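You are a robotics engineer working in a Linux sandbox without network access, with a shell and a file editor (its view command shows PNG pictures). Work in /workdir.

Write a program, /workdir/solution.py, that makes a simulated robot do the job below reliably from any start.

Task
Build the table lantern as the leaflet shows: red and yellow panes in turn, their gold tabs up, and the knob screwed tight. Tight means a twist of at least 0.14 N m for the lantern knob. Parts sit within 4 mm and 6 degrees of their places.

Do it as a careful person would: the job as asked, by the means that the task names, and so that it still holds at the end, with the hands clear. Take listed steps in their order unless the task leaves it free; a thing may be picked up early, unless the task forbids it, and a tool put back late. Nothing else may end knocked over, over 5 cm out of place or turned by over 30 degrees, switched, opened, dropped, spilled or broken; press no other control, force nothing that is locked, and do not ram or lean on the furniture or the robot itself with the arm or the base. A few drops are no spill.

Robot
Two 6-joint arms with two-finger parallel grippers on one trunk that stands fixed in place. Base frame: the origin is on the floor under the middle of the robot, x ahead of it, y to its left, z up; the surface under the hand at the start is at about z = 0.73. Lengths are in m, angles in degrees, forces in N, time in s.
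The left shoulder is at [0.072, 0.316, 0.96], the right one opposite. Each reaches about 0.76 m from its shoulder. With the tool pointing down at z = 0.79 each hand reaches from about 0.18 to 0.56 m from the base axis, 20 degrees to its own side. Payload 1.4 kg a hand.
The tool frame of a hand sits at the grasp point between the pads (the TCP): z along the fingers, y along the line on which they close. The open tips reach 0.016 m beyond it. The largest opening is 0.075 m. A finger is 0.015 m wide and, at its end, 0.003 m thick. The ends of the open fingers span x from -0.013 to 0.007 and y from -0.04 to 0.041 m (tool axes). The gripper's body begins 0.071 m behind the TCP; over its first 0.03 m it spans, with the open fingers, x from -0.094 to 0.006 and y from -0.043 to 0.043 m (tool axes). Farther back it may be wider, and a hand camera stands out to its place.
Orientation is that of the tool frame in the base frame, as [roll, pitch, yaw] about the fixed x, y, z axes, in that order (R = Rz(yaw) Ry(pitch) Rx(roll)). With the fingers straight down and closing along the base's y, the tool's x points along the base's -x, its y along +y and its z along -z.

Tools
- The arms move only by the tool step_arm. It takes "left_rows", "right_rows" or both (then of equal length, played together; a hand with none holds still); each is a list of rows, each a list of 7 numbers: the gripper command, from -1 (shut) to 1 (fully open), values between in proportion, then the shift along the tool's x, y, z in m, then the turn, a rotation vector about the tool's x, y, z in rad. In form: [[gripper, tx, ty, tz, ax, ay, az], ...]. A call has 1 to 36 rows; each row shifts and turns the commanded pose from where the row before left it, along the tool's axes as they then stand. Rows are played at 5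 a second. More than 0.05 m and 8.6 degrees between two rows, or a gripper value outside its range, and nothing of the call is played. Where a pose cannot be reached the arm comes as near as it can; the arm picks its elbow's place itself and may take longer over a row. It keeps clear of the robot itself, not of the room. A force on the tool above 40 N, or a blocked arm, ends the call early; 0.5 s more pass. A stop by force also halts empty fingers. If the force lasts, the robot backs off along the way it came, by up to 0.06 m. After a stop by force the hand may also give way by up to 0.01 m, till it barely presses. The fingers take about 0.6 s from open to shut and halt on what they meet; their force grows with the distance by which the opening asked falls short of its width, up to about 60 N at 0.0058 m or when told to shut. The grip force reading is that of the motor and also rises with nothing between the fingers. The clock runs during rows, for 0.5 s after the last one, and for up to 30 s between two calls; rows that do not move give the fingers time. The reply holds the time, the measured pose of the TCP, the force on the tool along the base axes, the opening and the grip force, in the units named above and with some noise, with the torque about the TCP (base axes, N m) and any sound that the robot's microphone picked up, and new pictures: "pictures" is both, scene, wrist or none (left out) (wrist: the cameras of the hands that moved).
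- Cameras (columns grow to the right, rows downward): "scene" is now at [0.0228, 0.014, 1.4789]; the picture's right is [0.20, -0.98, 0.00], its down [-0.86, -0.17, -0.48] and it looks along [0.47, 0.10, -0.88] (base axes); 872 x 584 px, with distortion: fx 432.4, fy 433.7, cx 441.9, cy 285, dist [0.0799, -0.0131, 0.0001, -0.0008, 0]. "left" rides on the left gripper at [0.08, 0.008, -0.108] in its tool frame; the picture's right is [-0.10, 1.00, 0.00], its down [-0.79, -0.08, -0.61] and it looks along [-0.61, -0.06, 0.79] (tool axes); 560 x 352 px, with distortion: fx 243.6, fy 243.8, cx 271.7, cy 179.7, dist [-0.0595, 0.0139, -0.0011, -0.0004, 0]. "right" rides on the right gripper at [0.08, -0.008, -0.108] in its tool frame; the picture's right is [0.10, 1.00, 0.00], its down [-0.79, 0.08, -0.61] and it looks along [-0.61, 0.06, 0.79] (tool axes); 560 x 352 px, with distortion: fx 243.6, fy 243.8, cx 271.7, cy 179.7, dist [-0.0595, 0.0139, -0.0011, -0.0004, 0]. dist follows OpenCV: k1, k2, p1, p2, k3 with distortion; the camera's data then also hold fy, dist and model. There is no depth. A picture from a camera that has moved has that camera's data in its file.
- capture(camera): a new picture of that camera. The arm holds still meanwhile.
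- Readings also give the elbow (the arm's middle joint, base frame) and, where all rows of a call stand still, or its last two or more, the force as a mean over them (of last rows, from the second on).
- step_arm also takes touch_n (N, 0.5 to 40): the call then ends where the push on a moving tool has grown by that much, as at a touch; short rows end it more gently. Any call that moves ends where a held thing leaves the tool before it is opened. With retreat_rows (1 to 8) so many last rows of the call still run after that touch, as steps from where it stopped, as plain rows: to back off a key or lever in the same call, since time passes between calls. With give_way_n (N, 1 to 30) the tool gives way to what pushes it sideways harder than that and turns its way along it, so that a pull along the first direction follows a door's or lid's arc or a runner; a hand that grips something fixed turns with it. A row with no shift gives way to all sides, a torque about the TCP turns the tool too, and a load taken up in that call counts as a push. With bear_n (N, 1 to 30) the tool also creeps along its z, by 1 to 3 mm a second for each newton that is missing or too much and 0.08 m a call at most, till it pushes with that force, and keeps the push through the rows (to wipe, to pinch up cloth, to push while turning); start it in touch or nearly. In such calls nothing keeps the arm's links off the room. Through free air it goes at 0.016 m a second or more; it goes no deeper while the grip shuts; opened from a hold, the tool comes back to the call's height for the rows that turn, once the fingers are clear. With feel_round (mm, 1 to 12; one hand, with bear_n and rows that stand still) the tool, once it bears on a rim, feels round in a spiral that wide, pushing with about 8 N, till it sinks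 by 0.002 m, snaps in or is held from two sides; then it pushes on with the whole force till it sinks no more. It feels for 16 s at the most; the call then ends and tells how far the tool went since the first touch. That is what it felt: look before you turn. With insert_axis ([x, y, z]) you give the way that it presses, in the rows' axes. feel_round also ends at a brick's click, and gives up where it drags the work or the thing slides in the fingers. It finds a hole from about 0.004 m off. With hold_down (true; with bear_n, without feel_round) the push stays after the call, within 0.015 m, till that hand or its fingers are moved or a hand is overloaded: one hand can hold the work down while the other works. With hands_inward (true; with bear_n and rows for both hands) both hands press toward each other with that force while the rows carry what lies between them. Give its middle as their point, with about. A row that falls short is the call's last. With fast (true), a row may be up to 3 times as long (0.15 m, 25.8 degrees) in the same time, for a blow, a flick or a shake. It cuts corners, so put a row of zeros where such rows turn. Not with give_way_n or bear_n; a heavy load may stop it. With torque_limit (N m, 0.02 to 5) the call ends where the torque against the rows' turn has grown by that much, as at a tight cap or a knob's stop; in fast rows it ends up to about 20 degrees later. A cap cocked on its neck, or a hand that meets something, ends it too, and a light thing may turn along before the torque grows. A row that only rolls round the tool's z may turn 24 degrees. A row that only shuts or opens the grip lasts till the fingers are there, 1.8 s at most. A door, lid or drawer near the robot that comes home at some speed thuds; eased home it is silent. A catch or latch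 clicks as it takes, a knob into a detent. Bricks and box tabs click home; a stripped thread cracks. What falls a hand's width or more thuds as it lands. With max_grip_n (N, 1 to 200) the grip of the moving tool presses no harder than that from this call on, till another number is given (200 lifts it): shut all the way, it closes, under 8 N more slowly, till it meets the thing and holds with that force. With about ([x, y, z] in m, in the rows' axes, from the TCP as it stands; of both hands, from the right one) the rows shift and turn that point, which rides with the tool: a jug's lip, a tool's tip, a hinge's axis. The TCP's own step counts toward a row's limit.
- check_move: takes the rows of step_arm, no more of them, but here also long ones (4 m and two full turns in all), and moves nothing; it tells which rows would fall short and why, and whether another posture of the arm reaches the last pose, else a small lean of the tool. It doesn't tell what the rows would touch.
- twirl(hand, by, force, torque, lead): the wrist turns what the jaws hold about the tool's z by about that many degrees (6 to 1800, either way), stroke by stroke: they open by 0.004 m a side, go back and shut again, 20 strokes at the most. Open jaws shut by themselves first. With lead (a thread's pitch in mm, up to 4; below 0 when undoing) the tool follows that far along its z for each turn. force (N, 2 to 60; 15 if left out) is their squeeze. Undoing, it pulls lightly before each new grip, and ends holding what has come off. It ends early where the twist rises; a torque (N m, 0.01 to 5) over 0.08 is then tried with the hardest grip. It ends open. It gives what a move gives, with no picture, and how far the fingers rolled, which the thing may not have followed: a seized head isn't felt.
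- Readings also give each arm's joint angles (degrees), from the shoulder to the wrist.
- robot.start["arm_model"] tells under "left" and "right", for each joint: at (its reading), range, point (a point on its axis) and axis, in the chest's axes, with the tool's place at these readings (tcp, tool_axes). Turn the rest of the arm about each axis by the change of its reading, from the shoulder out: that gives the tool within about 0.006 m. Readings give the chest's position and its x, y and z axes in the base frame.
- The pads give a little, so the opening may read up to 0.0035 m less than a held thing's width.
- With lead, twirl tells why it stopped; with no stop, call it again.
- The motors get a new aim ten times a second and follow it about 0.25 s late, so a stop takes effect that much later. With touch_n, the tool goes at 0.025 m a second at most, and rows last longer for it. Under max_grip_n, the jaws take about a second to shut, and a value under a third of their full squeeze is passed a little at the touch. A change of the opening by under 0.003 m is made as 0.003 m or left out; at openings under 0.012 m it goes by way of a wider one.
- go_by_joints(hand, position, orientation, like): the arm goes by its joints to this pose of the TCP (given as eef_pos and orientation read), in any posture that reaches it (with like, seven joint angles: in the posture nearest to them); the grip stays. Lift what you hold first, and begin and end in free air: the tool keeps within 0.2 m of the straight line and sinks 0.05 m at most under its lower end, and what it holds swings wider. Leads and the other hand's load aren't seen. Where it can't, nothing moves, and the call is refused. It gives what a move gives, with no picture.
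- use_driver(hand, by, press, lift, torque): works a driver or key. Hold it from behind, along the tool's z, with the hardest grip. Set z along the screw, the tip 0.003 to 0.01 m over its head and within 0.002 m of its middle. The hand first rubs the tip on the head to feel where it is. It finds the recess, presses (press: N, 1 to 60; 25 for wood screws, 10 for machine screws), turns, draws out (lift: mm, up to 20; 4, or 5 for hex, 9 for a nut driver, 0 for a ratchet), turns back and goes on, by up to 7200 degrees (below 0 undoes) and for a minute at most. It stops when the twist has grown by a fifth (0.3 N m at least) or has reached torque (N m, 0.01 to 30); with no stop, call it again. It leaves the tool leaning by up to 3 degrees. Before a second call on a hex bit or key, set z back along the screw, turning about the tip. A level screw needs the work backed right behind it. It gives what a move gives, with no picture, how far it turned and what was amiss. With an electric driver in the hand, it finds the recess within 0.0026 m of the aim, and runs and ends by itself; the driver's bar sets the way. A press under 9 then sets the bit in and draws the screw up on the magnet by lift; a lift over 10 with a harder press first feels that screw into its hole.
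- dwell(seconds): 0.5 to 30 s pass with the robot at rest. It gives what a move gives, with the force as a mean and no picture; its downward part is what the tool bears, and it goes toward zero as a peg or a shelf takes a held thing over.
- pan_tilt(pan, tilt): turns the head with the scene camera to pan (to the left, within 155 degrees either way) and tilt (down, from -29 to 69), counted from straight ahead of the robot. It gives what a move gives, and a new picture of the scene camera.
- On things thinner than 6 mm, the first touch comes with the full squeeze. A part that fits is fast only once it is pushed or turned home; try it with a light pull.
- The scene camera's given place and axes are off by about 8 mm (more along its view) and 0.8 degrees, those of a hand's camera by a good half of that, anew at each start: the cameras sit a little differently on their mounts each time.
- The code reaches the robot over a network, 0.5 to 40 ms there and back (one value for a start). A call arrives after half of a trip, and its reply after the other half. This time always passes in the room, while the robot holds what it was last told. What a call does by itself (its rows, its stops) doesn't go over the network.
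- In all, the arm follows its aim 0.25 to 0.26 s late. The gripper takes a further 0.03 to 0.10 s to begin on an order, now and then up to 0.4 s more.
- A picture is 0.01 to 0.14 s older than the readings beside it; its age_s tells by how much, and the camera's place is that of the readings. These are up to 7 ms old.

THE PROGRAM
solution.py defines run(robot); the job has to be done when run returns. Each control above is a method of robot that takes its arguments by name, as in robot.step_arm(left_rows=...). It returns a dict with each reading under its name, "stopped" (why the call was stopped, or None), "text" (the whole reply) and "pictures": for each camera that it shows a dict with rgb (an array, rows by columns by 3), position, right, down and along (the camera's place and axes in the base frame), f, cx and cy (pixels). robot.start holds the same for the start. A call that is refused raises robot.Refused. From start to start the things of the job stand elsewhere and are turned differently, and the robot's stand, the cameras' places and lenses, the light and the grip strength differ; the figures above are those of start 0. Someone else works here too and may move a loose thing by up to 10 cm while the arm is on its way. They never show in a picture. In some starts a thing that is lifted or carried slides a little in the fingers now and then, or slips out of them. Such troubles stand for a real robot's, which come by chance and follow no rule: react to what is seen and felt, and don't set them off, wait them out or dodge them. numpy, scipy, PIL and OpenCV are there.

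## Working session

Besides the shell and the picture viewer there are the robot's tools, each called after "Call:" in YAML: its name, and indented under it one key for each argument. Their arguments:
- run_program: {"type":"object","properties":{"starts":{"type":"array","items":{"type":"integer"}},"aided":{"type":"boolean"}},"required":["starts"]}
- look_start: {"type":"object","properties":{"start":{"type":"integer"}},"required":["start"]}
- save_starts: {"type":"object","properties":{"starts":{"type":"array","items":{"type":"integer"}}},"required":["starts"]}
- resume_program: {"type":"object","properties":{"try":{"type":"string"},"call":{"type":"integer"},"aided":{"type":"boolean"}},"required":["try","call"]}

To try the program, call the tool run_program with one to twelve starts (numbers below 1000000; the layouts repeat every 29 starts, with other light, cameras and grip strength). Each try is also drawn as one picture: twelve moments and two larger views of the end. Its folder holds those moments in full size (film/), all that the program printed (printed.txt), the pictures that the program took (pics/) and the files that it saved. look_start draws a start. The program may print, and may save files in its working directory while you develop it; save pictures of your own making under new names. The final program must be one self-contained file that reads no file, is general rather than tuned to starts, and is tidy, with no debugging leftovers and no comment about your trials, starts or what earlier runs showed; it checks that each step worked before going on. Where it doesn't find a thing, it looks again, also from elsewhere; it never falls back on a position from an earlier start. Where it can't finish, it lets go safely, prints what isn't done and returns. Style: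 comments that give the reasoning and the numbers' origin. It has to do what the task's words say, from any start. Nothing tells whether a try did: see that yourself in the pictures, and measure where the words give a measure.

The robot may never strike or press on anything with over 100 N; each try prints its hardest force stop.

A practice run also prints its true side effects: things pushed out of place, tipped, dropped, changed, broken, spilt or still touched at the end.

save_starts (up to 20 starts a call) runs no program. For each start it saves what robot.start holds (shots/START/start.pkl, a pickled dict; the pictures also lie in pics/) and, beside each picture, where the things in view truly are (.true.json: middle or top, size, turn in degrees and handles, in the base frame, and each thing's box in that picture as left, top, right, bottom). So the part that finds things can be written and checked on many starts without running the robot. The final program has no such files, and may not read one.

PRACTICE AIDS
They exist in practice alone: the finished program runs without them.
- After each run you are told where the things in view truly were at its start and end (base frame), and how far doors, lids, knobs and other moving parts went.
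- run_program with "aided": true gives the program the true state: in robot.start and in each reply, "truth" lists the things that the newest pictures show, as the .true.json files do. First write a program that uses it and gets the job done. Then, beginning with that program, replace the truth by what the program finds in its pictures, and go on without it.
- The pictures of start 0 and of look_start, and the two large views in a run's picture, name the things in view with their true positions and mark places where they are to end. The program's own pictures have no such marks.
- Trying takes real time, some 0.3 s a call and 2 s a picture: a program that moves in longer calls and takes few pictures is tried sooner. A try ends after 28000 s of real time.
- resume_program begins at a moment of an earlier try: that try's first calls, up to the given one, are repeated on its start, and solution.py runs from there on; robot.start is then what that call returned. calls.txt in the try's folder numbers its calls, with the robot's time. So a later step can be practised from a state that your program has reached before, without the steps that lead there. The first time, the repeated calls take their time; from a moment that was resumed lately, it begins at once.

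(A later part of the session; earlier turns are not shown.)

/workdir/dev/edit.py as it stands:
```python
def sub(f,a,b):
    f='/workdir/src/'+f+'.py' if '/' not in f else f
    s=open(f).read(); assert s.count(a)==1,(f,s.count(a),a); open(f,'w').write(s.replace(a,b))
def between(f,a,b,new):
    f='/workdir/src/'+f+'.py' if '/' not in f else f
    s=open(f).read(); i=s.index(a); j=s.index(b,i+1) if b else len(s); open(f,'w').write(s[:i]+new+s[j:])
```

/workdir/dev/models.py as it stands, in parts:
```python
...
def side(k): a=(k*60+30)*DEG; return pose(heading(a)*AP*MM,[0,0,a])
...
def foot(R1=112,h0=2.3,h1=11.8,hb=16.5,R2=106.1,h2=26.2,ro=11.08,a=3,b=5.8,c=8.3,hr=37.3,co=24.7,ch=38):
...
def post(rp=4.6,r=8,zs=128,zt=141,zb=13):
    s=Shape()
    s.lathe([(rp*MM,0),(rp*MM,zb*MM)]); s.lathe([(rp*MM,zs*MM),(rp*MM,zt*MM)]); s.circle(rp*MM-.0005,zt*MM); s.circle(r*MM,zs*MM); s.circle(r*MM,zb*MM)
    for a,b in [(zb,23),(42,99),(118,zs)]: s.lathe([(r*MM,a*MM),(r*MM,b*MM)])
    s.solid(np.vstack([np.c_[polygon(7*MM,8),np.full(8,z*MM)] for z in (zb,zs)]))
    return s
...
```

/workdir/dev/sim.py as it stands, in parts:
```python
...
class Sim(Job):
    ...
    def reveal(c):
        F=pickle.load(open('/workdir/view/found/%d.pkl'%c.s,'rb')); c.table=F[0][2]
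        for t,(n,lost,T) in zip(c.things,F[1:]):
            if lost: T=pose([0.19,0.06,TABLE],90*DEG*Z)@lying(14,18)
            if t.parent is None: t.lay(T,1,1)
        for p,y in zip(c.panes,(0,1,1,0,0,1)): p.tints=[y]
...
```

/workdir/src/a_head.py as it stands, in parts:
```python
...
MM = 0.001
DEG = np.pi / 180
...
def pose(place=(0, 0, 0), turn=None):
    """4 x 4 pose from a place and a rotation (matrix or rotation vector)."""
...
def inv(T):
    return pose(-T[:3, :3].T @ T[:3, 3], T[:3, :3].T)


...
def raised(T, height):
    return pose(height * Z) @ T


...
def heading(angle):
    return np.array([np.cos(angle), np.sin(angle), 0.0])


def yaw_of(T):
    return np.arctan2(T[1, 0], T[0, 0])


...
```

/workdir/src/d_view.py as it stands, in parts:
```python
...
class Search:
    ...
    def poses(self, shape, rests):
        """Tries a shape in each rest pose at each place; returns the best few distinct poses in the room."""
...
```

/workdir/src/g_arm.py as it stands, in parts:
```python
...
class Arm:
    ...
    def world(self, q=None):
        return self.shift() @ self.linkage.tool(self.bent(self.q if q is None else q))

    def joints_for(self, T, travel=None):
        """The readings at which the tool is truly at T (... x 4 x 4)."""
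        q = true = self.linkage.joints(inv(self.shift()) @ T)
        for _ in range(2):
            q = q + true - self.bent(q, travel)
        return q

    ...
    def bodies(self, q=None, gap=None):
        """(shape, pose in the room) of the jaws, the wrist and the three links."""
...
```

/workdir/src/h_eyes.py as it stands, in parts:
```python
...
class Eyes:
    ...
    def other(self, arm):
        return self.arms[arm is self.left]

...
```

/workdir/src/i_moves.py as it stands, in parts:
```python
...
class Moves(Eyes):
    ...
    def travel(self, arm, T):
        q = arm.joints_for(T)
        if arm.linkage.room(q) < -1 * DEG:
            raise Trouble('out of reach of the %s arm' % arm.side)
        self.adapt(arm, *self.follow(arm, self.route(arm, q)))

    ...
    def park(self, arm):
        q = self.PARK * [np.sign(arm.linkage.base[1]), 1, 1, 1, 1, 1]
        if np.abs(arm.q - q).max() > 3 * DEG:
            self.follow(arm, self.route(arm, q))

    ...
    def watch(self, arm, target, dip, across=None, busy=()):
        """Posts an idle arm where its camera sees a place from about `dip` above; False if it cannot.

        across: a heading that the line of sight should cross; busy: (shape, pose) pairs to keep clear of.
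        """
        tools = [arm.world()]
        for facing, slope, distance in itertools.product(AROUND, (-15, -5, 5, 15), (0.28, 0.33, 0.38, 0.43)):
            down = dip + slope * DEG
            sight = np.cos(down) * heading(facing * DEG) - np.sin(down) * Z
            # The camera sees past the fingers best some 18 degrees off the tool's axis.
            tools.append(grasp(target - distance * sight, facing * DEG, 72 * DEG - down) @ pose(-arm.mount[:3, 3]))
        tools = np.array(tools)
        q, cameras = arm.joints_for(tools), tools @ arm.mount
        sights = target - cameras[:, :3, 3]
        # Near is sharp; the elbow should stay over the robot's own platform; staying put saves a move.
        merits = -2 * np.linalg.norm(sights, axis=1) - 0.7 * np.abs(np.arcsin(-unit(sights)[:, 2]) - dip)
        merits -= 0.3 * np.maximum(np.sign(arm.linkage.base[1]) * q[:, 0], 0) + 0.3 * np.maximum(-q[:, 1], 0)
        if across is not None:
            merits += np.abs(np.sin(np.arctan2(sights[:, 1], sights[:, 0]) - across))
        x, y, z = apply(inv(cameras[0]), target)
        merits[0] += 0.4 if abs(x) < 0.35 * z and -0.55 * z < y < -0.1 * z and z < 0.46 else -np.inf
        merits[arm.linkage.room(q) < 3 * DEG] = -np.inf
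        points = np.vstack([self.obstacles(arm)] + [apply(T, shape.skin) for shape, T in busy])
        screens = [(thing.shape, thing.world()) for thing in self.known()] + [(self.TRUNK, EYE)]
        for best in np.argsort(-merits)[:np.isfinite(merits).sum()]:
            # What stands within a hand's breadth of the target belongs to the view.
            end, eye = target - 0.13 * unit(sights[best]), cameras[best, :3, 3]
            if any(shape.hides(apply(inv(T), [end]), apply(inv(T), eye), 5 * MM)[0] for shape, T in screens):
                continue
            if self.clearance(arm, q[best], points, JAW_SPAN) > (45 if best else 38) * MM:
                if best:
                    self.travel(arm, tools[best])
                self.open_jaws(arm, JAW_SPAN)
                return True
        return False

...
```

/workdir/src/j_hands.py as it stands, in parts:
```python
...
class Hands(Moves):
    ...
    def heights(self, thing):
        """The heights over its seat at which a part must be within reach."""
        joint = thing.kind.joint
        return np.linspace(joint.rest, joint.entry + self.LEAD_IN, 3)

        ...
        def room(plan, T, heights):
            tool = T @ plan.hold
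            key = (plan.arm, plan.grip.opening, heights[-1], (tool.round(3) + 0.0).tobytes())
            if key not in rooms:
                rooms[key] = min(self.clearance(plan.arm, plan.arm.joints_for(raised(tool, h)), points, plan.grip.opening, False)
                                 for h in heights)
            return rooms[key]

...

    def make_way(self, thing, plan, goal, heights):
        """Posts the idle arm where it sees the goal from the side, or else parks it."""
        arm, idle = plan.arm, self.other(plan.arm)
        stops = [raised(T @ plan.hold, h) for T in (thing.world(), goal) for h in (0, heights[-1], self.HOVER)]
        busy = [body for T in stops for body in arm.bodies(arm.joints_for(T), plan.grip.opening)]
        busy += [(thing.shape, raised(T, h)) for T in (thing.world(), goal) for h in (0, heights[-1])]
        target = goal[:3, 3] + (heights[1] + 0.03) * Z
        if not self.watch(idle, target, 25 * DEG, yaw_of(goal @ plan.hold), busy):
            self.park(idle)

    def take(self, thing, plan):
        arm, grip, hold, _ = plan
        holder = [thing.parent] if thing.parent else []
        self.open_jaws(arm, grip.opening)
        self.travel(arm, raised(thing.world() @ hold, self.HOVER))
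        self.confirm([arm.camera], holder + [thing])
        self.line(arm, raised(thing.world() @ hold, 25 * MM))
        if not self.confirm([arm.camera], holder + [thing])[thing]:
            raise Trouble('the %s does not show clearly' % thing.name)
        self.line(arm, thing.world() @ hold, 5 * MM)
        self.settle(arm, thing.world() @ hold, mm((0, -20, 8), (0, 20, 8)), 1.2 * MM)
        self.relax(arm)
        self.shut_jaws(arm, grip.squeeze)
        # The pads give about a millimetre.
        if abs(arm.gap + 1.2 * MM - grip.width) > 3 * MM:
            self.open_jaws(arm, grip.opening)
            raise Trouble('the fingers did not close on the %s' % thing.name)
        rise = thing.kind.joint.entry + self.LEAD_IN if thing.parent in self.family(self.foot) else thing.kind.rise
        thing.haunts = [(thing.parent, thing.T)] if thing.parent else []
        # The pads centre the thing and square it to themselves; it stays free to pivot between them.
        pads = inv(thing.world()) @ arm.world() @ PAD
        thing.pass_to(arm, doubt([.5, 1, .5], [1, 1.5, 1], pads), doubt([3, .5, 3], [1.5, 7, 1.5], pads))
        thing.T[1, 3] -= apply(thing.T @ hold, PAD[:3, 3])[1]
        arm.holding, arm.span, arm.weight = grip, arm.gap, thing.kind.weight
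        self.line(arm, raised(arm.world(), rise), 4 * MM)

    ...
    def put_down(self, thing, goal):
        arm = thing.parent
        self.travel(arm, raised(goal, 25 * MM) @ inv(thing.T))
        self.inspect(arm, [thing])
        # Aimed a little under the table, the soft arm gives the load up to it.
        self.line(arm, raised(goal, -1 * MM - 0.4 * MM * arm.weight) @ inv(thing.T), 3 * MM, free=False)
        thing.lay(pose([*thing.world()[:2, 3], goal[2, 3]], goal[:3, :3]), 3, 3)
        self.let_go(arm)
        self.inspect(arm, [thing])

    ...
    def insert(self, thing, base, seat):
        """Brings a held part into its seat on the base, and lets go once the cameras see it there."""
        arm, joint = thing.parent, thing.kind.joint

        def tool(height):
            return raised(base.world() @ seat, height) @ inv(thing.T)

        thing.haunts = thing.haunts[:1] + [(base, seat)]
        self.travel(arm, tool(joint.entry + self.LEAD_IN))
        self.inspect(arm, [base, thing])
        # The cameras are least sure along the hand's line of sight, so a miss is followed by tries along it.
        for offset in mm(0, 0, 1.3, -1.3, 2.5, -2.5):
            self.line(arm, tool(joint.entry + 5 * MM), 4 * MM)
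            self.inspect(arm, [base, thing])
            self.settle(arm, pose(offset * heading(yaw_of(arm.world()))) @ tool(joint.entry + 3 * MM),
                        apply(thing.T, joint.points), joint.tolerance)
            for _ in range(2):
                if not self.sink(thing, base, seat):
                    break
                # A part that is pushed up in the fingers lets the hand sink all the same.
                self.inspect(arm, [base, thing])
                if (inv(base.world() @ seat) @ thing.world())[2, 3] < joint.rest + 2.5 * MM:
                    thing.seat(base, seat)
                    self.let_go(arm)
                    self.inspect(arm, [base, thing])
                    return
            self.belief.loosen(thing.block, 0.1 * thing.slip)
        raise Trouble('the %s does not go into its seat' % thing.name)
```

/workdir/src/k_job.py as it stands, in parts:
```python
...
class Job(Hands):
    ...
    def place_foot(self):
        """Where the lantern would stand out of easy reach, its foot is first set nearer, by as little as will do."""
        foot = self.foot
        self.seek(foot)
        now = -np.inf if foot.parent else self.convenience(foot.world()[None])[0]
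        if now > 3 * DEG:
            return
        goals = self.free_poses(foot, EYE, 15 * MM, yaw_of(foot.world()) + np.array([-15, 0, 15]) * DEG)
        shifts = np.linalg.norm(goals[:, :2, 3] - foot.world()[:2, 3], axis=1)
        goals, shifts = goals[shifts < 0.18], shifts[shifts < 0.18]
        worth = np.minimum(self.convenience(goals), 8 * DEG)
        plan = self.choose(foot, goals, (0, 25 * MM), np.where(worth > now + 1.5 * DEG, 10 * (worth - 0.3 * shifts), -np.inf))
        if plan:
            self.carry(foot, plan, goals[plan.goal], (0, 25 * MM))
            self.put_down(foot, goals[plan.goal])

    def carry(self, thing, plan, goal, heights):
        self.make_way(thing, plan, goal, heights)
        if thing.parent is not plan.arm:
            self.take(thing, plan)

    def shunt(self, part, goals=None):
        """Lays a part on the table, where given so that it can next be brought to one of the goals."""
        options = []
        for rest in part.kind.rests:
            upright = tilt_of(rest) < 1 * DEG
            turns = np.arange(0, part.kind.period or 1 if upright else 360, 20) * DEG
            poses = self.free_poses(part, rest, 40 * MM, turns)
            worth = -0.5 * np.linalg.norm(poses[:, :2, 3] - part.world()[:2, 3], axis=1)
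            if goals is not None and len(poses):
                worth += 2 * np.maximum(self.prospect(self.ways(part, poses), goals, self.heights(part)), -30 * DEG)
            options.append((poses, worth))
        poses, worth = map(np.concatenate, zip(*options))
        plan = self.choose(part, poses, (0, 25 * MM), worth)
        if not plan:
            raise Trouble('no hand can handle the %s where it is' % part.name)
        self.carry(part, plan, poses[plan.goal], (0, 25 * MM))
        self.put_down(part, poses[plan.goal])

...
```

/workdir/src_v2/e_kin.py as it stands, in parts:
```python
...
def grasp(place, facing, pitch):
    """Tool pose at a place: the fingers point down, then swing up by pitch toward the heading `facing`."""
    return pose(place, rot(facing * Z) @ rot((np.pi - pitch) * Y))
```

```bash
cd /workdir && python3 - <<'E'
import sys; sys.path.insert(0,'dev')
from edit import *
between('j_hands','    def make_way(','    def take(','''    def post(self, arm, thing, hold, poses, heights):
        """Posts the other arm clear of this one's work at the poses, where it sees the last from the side."""
        stops = [raised(T, h) for T in poses for h in (0, heights[-1], self.HOVER)]
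        busy = [body for T in stops for body in arm.bodies(arm.joints_for(T @ hold), 60 * MM) + [(thing.shape, T)]]
        target = poses[-1][:3, 3] + (heights[1] + 0.03) * Z
        return self.watch(self.other(arm), target, 25 * DEG, yaw_of(poses[-1] @ hold), busy)

    def fetch(self, thing, plan, goal, heights):
        """Takes a thing, unless it is in the hand, and holds it over the goal, with the other hand looking on."""
        arm = plan.arm
        posted = self.post(arm, thing, plan.hold, [thing.world(), goal], heights)
        if not posted:
            self.park(self.other(arm))
        if thing.parent is not arm:
            self.take(thing, plan)
        self.travel(arm, raised(goal, heights[-1]) @ inv(thing.T))
        if not posted:
            self.post(arm, thing, plan.hold, [goal], heights)

''')
sub('j_hands',"""        self.travel(arm, raised(goal, 25 * MM) @ inv(thing.T))
""","")
sub('j_hands',"""        self.travel(arm, tool(joint.entry + self.LEAD_IN))
""","")
between('k_job','    def carry(','    def shunt(','')
s=open('src/k_job.py').read().replace('self.carry(','self.fetch('); open('src/k_job.py','w').write(s)
sub('i_moves',"(0.28, 0.33, 0.38, 0.43)","np.arange(0.28, 0.5, 0.05)")
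sub('i_moves',"z < 0.46 else","z < 0.5 else")
sub('i_moves',"(45 if best else 38)","(40 if best else 33)")
E
export OMP_NUM_THREADS=1 OPENBLAS_NUM_THREADS=1
sleep 500; sort -n /tmp/a.txt | cut -c1-150 | tail -15
```

```text
5 25s foo 0.76 10|roo 0.78 13|cro 0.83 11|rac 0.83|sta 0.64|lea 0.88|can 0.94 11|kno 0.94 post min 0.74 max 10 pane min 0.66 max 10 [0.74, 0.25, 0.27,
6 22s foo 0.73 17|roo 0.71 16|cro 0.86 13|rac 0.76|sta 0.64|lea 0.84|can 0.84 13|KNOB LOST post min 0.75 max 19 pane min 0.60 max 21 [0.24, 0.61, 0.67
7 26s foo 0.74 5|roo 0.79 8|cro 0.88 7|rac 0.71|sta 0.67|lea 0.88|can 0.87 7|kno 0.90 post min 0.75 max 5 pane min 0.68 max 5 [0.21, 0.58, 0.66, 0.16,
8 30s foo 0.76 6|roo 0.82 9|cro 0.80 7|rac 0.73|sta 0.63|lea 0.95|can 0.95 7|kno 0.80 post min 0.72 max 6 pane min 0.62 max 7 [0.24, 0.69, 0.71, 0.17,
9 24s foo 0.79 11|roo 0.78 13|cro 0.94 12|rac 0.62|sta 0.67|lea 0.90|can 0.94 10|kno 0.86 post min 0.76 max 10 pane min 0.69 max 11 [0.71, 0.2, 0.22, 
10 34s foo 0.71 11|roo 0.84 15|cro 0.86 12|rac 0.72|sta 0.64|lea 0.94|can 0.93 13|kno 0.96 post min 0.69 max 13 pane min 0.70 max 13 [0.21, 0.64, 0.7,
11 28s foo 0.73 10|roo 0.80 11|cro 0.87 10|rac 0.80|sta 0.66|lea 0.88|can 0.85 11|kno 0.86 post min 0.80 max 11 pane min 0.70 max 13 [0.73, 0.22, 0.23
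12 27s foo 0.80 10|roo 0.71 12|cro 0.88 10|rac 0.75|sta 0.69|lea 0.86|can 0.96 10|kno 0.94 post min 0.78 max 9 pane min 0.71 max 8 [0.3, 0.75, 0.78, 0
13 30s foo 0.77 12|roo 0.73 12|cro 0.89 10|rac 0.69|sta 0.85|lea 0.89|can 0.86 11|kno 0.89 post min 0.75 max 12 pane min 0.68 max 12 [0.27, 0.69, 0.71
14 24s foo 0.80 7|roo 0.82 4|cro 0.88 5|rac 0.67|sta 0.75|lea 0.90|can 0.95 6|kno 0.72 post min 0.74 max 10 pane min 0.71 max 11 [0.72, 0.22, 0.22, 0.
15 31s foo 0.72 13|roo 0.77 9|cro 0.89 11|rac 0.67|sta 0.66|lea 0.91|can 0.93 12|kno 0.96 post min 0.83 max 14 pane min 0.83 max 17 [0.21, 0.65, 0.72,
16 22s foo 0.72 3|roo 0.77 9|cro 0.88 8|rac 0.68|sta 0.64|lea 0.87|can 0.91 6|kno 0.91 post min 0.76 max 2 pane min 0.67 max 1 [0.28, 0.71, 0.74, 0.19
17 29s foo 0.71 10|roo 0.74 16|cro 0.88 13|rac 0.68|sta 0.89|lea 0.86|can 0.84 12|kno 0.77 post min 0.66 max 10 pane min 0.66 max 11 [0.27, 0.7, 0.72,
18 33s foo 0.79 2|roo 0.78 8|cro 0.88 4|rac 0.80|sta 0.68|lea 0.90|can 0.94 4|kno 0.96 post min 0.81 max 4 pane min 0.70 max 6 [0.7, 0.23, 0.25, 0.72,
19 31s foo 0.81 10|roo 0.79 14|cro 0.89 9|rac 0.78|sta 0.60|lea 0.88|can 0.86 10|kno 0.94 post min 0.75 max 11 pane min 0.72 max 13 [0.71, 0.24, 0.26,
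```

```bash
cd /workdir && export OMP_NUM_THREADS=1 OPENBLAS_NUM_THREADS=1; timeout 570 python3 dev/sim.py $(seq 0 12) 2>&1 | tee /tmp/s1.txt
```

```text
0 sim 713 cpu 36 calls 329 pics 251 foot[389  89] conv 13.0 caR25/21 poL25/24 poL25/27 poL25/29 poL25/34 poL25/36 poL25/39 crR20/19 paL25/17 paL30/19 paL25/15 paL30/14 paL35/16 paL40/19 roR40/20 knR50/25 screwL 16
1 sim 701 cpu 31 calls 324 pics 251 foot[411  41] conv 11.4 caR25/24 poL25/18 poL25/20 poL25/25 poL25/29 poL25/33 poL25/35 crR20/21 paL35/15 paL25/14 paL45/18 paL25/17 paL45/15 paL45/16 roR30/16 knR50/27 screwL 12
Trouble: out of reach of the left arm
Trouble: out of reach of the left arm
Trouble: out of reach of the left arm
Trouble: out of reach of the left arm
Trouble: out of reach of the left arm
2 sim 657 cpu 32 calls 310 pics 249 foot[441  35] conv 6.4 caR40/29 poL30/17 poL25/19 poL25/19 poL25/29 poL25/29 poL25/33 crR20/19 paL35/16 paL35/16 paL30/16 paL35/20 paL45/13 paL45/13 roR35/18 (blind) (blind) knR45/12 GAVE UP a step failed five times ['screw the knob tight']
3 sim 728 cpu 41 calls 326 pics 251 foot[350  24] conv 13.0 caR25/30 poL25/23 poL25/25 poL25/28 poL25/33 (blind) poL25/36 poL25/38 crR20/25 paL35/14 paL25/17 paL30/17 paL30/17 paL25/17 paL35/15 roR25/20 (blind) (blind) knR45/20 screwL 15
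4 sim 681 cpu 31 calls 316 pics 251 foot[414 -57] conv 4.8 caR30/33 poL35/14 poL30/16 poL30/17 poL25/24 poL25/25 poL25/30 crR20/28 paL50/10 paL50/11 paL40/15 paL40/14 paL30/14 paL35/16 roR25/20 knR45/20 screwR 13
5 sim 700 cpu 39 calls 323 pics 251 foot[373  30] conv 12.5 caR25/28 poL25/21 poL25/23 poL25/28 poL25/31 poL25/35 poL25/37 crR20/25 paL35/13 paL40/15 paL35/17 paL25/16 paL30/19 paL25/18 roR25/18 knR45/18 screwL 14
Trouble: no hand can handle the post where it is
Trouble: no hand can handle the post where it is
Trouble: no hand can handle the post where it is
Trouble: no hand can handle the post where it is
Trouble: no hand can handle the post where it is
6 sim 245 cpu 66 calls 110 pics 88 foot[340 153] conv 13.0 caR25/18 poL25/31 poL25/34 poL25/35 poL25/39 GAVE UP a step failed five times ['fit 2 x post', 'fit 1 x crown', 'fit 6 x pane', 'fit 1 x roof', 'fit 1 x knob', 'screw the knob tight']
7 sim 717 cpu 32 calls 326 pics 251 foot[425  27] conv 5.8 caR25/24 poL25/16 poL25/17 poL25/25 poL25/26 poL25/33 poL25/33 crR20/21 paL25/17 paL25/11 paL25/11 paL45/9 paL45/5 paL45/16 roR40/23 knR55/29 screwL 8
Trouble: out of reach of the left arm
Trouble: out of reach of the left arm
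Trouble: out of reach of the left arm
Trouble: out of reach of the left arm
Trouble: out of reach of the left arm
8 sim 646 cpu 31 calls 310 pics 249 foot[469  90] conv 7.6 caL35/32 poL30/18 poL25/19 poL25/20 poL25/29 poL25/30 poL25/34 crR20/9 paL35/17 paL35/15 paL30/18 paL30/14 paL45/14 paL45/13 roR50/20 knR50/19 GAVE UP a step failed five times ['screw the knob tight']
Trouble: no hand can handle the pane where it is
Trouble: no hand can handle the pane where it is
Trouble: no hand can handle the pane where it is
Trouble: no hand can handle the pane where it is
Trouble: no hand can handle the pane where it is
9 sim 547 cpu 24 calls 263 pics 216 foot[397   1] conv 2.0 best 5.6 of 189 [foot->[373  -3]] caL30/32 poL25/19 poL25/20 poL25/27 poL25/28 poL25/34 poL25/35 crR20/28 paL25/14 paL25/18 paL50/16 paL40/14 paL50/8 GAVE UP a step failed five times ['fit 1 x pane', 'fit 1 x roof', 'fit 1 x knob', 'screw the knob tight']
10 sim 679 cpu 26 calls 318 pics 251 foot[406  75] conv 12.4 caL25/32 poL25/21 poL25/25 poL25/26 poL25/33 poL25/34 poL25/37 crR20/18 paL25/14 paL25/13 paL30/19 paL30/17 paL40/17 paL45/20 roR35/17 knR65/32 screwL 14
11 sim 726 cpu 43 calls 326 pics 251 foot[314  32] conv 14.1 caR25/31 poL25/26 poL25/29 poL25/31 poL25/36 poL25/38 poL25/39 crR20/28 paL30/15 paL30/15 paL25/15 paL25/18 paL35/16 paL25/15 (blind) (blind) roR25/22 (blind) (blind) knR50/32 screwL 17
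12 sim 704 cpu 35 calls 321 pics 251 foot[369 -15] conv 8.1 caR25/31 poL25/18 poL25/19 poL25/26 poL25/27 poL25/34 poL25/34 crR20/29 paL25/18 paL25/12 paL25/13 paL45/12 paL45/9 paL40/14 roR35/26 knR75/39 screwR 14
```

```bash
cd /workdir && cat > dev/w1.py <<'E'
import sys; sys.path.insert(0,'/workdir/dev')
from sim import *
c=Sim(int(sys.argv[1])); c.reveal(); a=c.left
target=c.foot.world()[:3,3]+0.29*Z
for roll in (0,30,-30,60,-60):
  out=[]
  for f in range(-150,60,15):
    ok=[]
    for dip in (0,10,20,30,40):
        for d in (0.23,0.28,0.33,0.38,0.43):
            down=dip*DEG; sight=np.cos(down)*heading(f*DEG)-np.sin(down)*Z
            T=pose(target,roll*DEG*sight)@grasp(-d*sight,f*DEG,72*DEG-down)@pose(-a.mount[:3,3])
            if a.linkage.room(a.joints_for(T))>3*DEG: ok.append(d)
    out.append('%d:%d(%.2f)'%(f,len(ok),max(ok+[0])))
  print(roll,*out)
E
python3 dev/w1.py 11; python3 dev/w1.py 3
```

```text
0 -150:0(0.00) -135:0(0.00) -120:0(0.00) -105:0(0.00) -90:4(0.23) -75:9(0.28) -60:14(0.33) -45:15(0.38) -30:13(0.33) -15:9(0.28) 0:4(0.23) 15:0(0.00) 30:0(0.00) 45:0(0.00)
30 -150:0(0.00) -135:0(0.00) -120:0(0.00) -105:3(0.23) -90:9(0.28) -75:13(0.33) -60:16(0.38) -45:14(0.33) -30:9(0.28) -15:4(0.23) 0:0(0.00) 15:0(0.00) 30:0(0.00) 45:0(0.00)
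-30 -150:0(0.00) -135:0(0.00) -120:0(0.00) -105:0(0.00) -90:0(0.00) -75:7(0.28) -60:11(0.33) -45:14(0.33) -30:16(0.38) -15:13(0.33) 0:8(0.28) 15:2(0.23) 30:0(0.00) 45:0(0.00)
60 -150:0(0.00) -135:0(0.00) -120:0(0.00) -105:0(0.00) -90:7(0.28) -75:13(0.33) -60:14(0.33) -45:12(0.33) -30:9(0.28) -15:2(0.23) 0:0(0.00) 15:0(0.00) 30:0(0.00) 45:0(0.00)
-60 -150:0(0.00) -135:0(0.00) -120:0(0.00) -105:0(0.00) -90:0(0.00) -75:4(0.23) -60:9(0.28) -45:13(0.33) -30:15(0.38) -15:13(0.33) 0:6(0.28) 15:0(0.00) 30:0(0.00) 45:0(0.00)
0 -150:0(0.00) -135:0(0.00) -120:0(0.00) -105:0(0.00) -90:4(0.23) -75:11(0.33) -60:15(0.38) -45:19(0.43) -30:15(0.38) -15:12(0.33) 0:6(0.28) 15:0(0.00) 30:0(0.00) 45:0(0.00)
30 -150:0(0.00) -135:0(0.00) -120:0(0.00) -105:3(0.23) -90:10(0.28) -75:14(0.33) -60:18(0.38) -45:16(0.38) -30:13(0.33) -15:7(0.28) 0:1(0.23) 15:0(0.00) 30:0(0.00) 45:0(0.00)
-30 -150:0(0.00) -135:0(0.00) -120:0(0.00) -105:0(0.00) -90:0(0.00) -75:7(0.28) -60:12(0.33) -45:16(0.38) -30:17(0.38) -15:14(0.33) 0:11(0.33) 15:4(0.23) 30:0(0.00) 45:0(0.00)
60 -150:0(0.00) -135:0(0.00) -120:0(0.00) -105:0(0.00) -90:9(0.28) -75:17(0.38) -60:17(0.38) -45:15(0.33) -30:12(0.33) -15:4(0.23) 0:0(0.00) 15:0(0.00) 30:0(0.00) 45:0(0.00)
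-60 -150:0(0.00) -135:0(0.00) -120:0(0.00) -105:0(0.00) -90:0(0.00) -75:4(0.23) -60:9(0.28) -45:15(0.33) -30:16(0.38) -15:17(0.38) 0:11(0.33) 15:0(0.00) 30:0(0.00) 45:0(0.00)
```

```bash
cd /workdir && wc -l src/* && cat build.sh
```

```text
   104 src/a_head.py
   127 src/b_shape.py
   198 src/c_parts.py
   187 src/d_view.py
    72 src/e_a_kin.py
    80 src/e_parts_how.py
   176 src/f_belief.py
   100 src/g_arm.py
   240 src/h_eyes.py
   267 src/i_moves.py
   219 src/j_hands.py
   316 src/k_job.py
  2086 total
#!/bin/sh
# build.sh            -> final solution.py ; build.sh EXP -> with dev hooks and dev/EXP.py
cd /workdir
if [ -z "$1" ]; then cat src/*.py > solution.py; else cat src/*.py dev/hooks.py $(for e in "$@"; do echo dev/$e.py; done) > solution.py; fi
python3 -c "import ast;ast.parse(open('solution.py').read())" && wc -l solution.py
```

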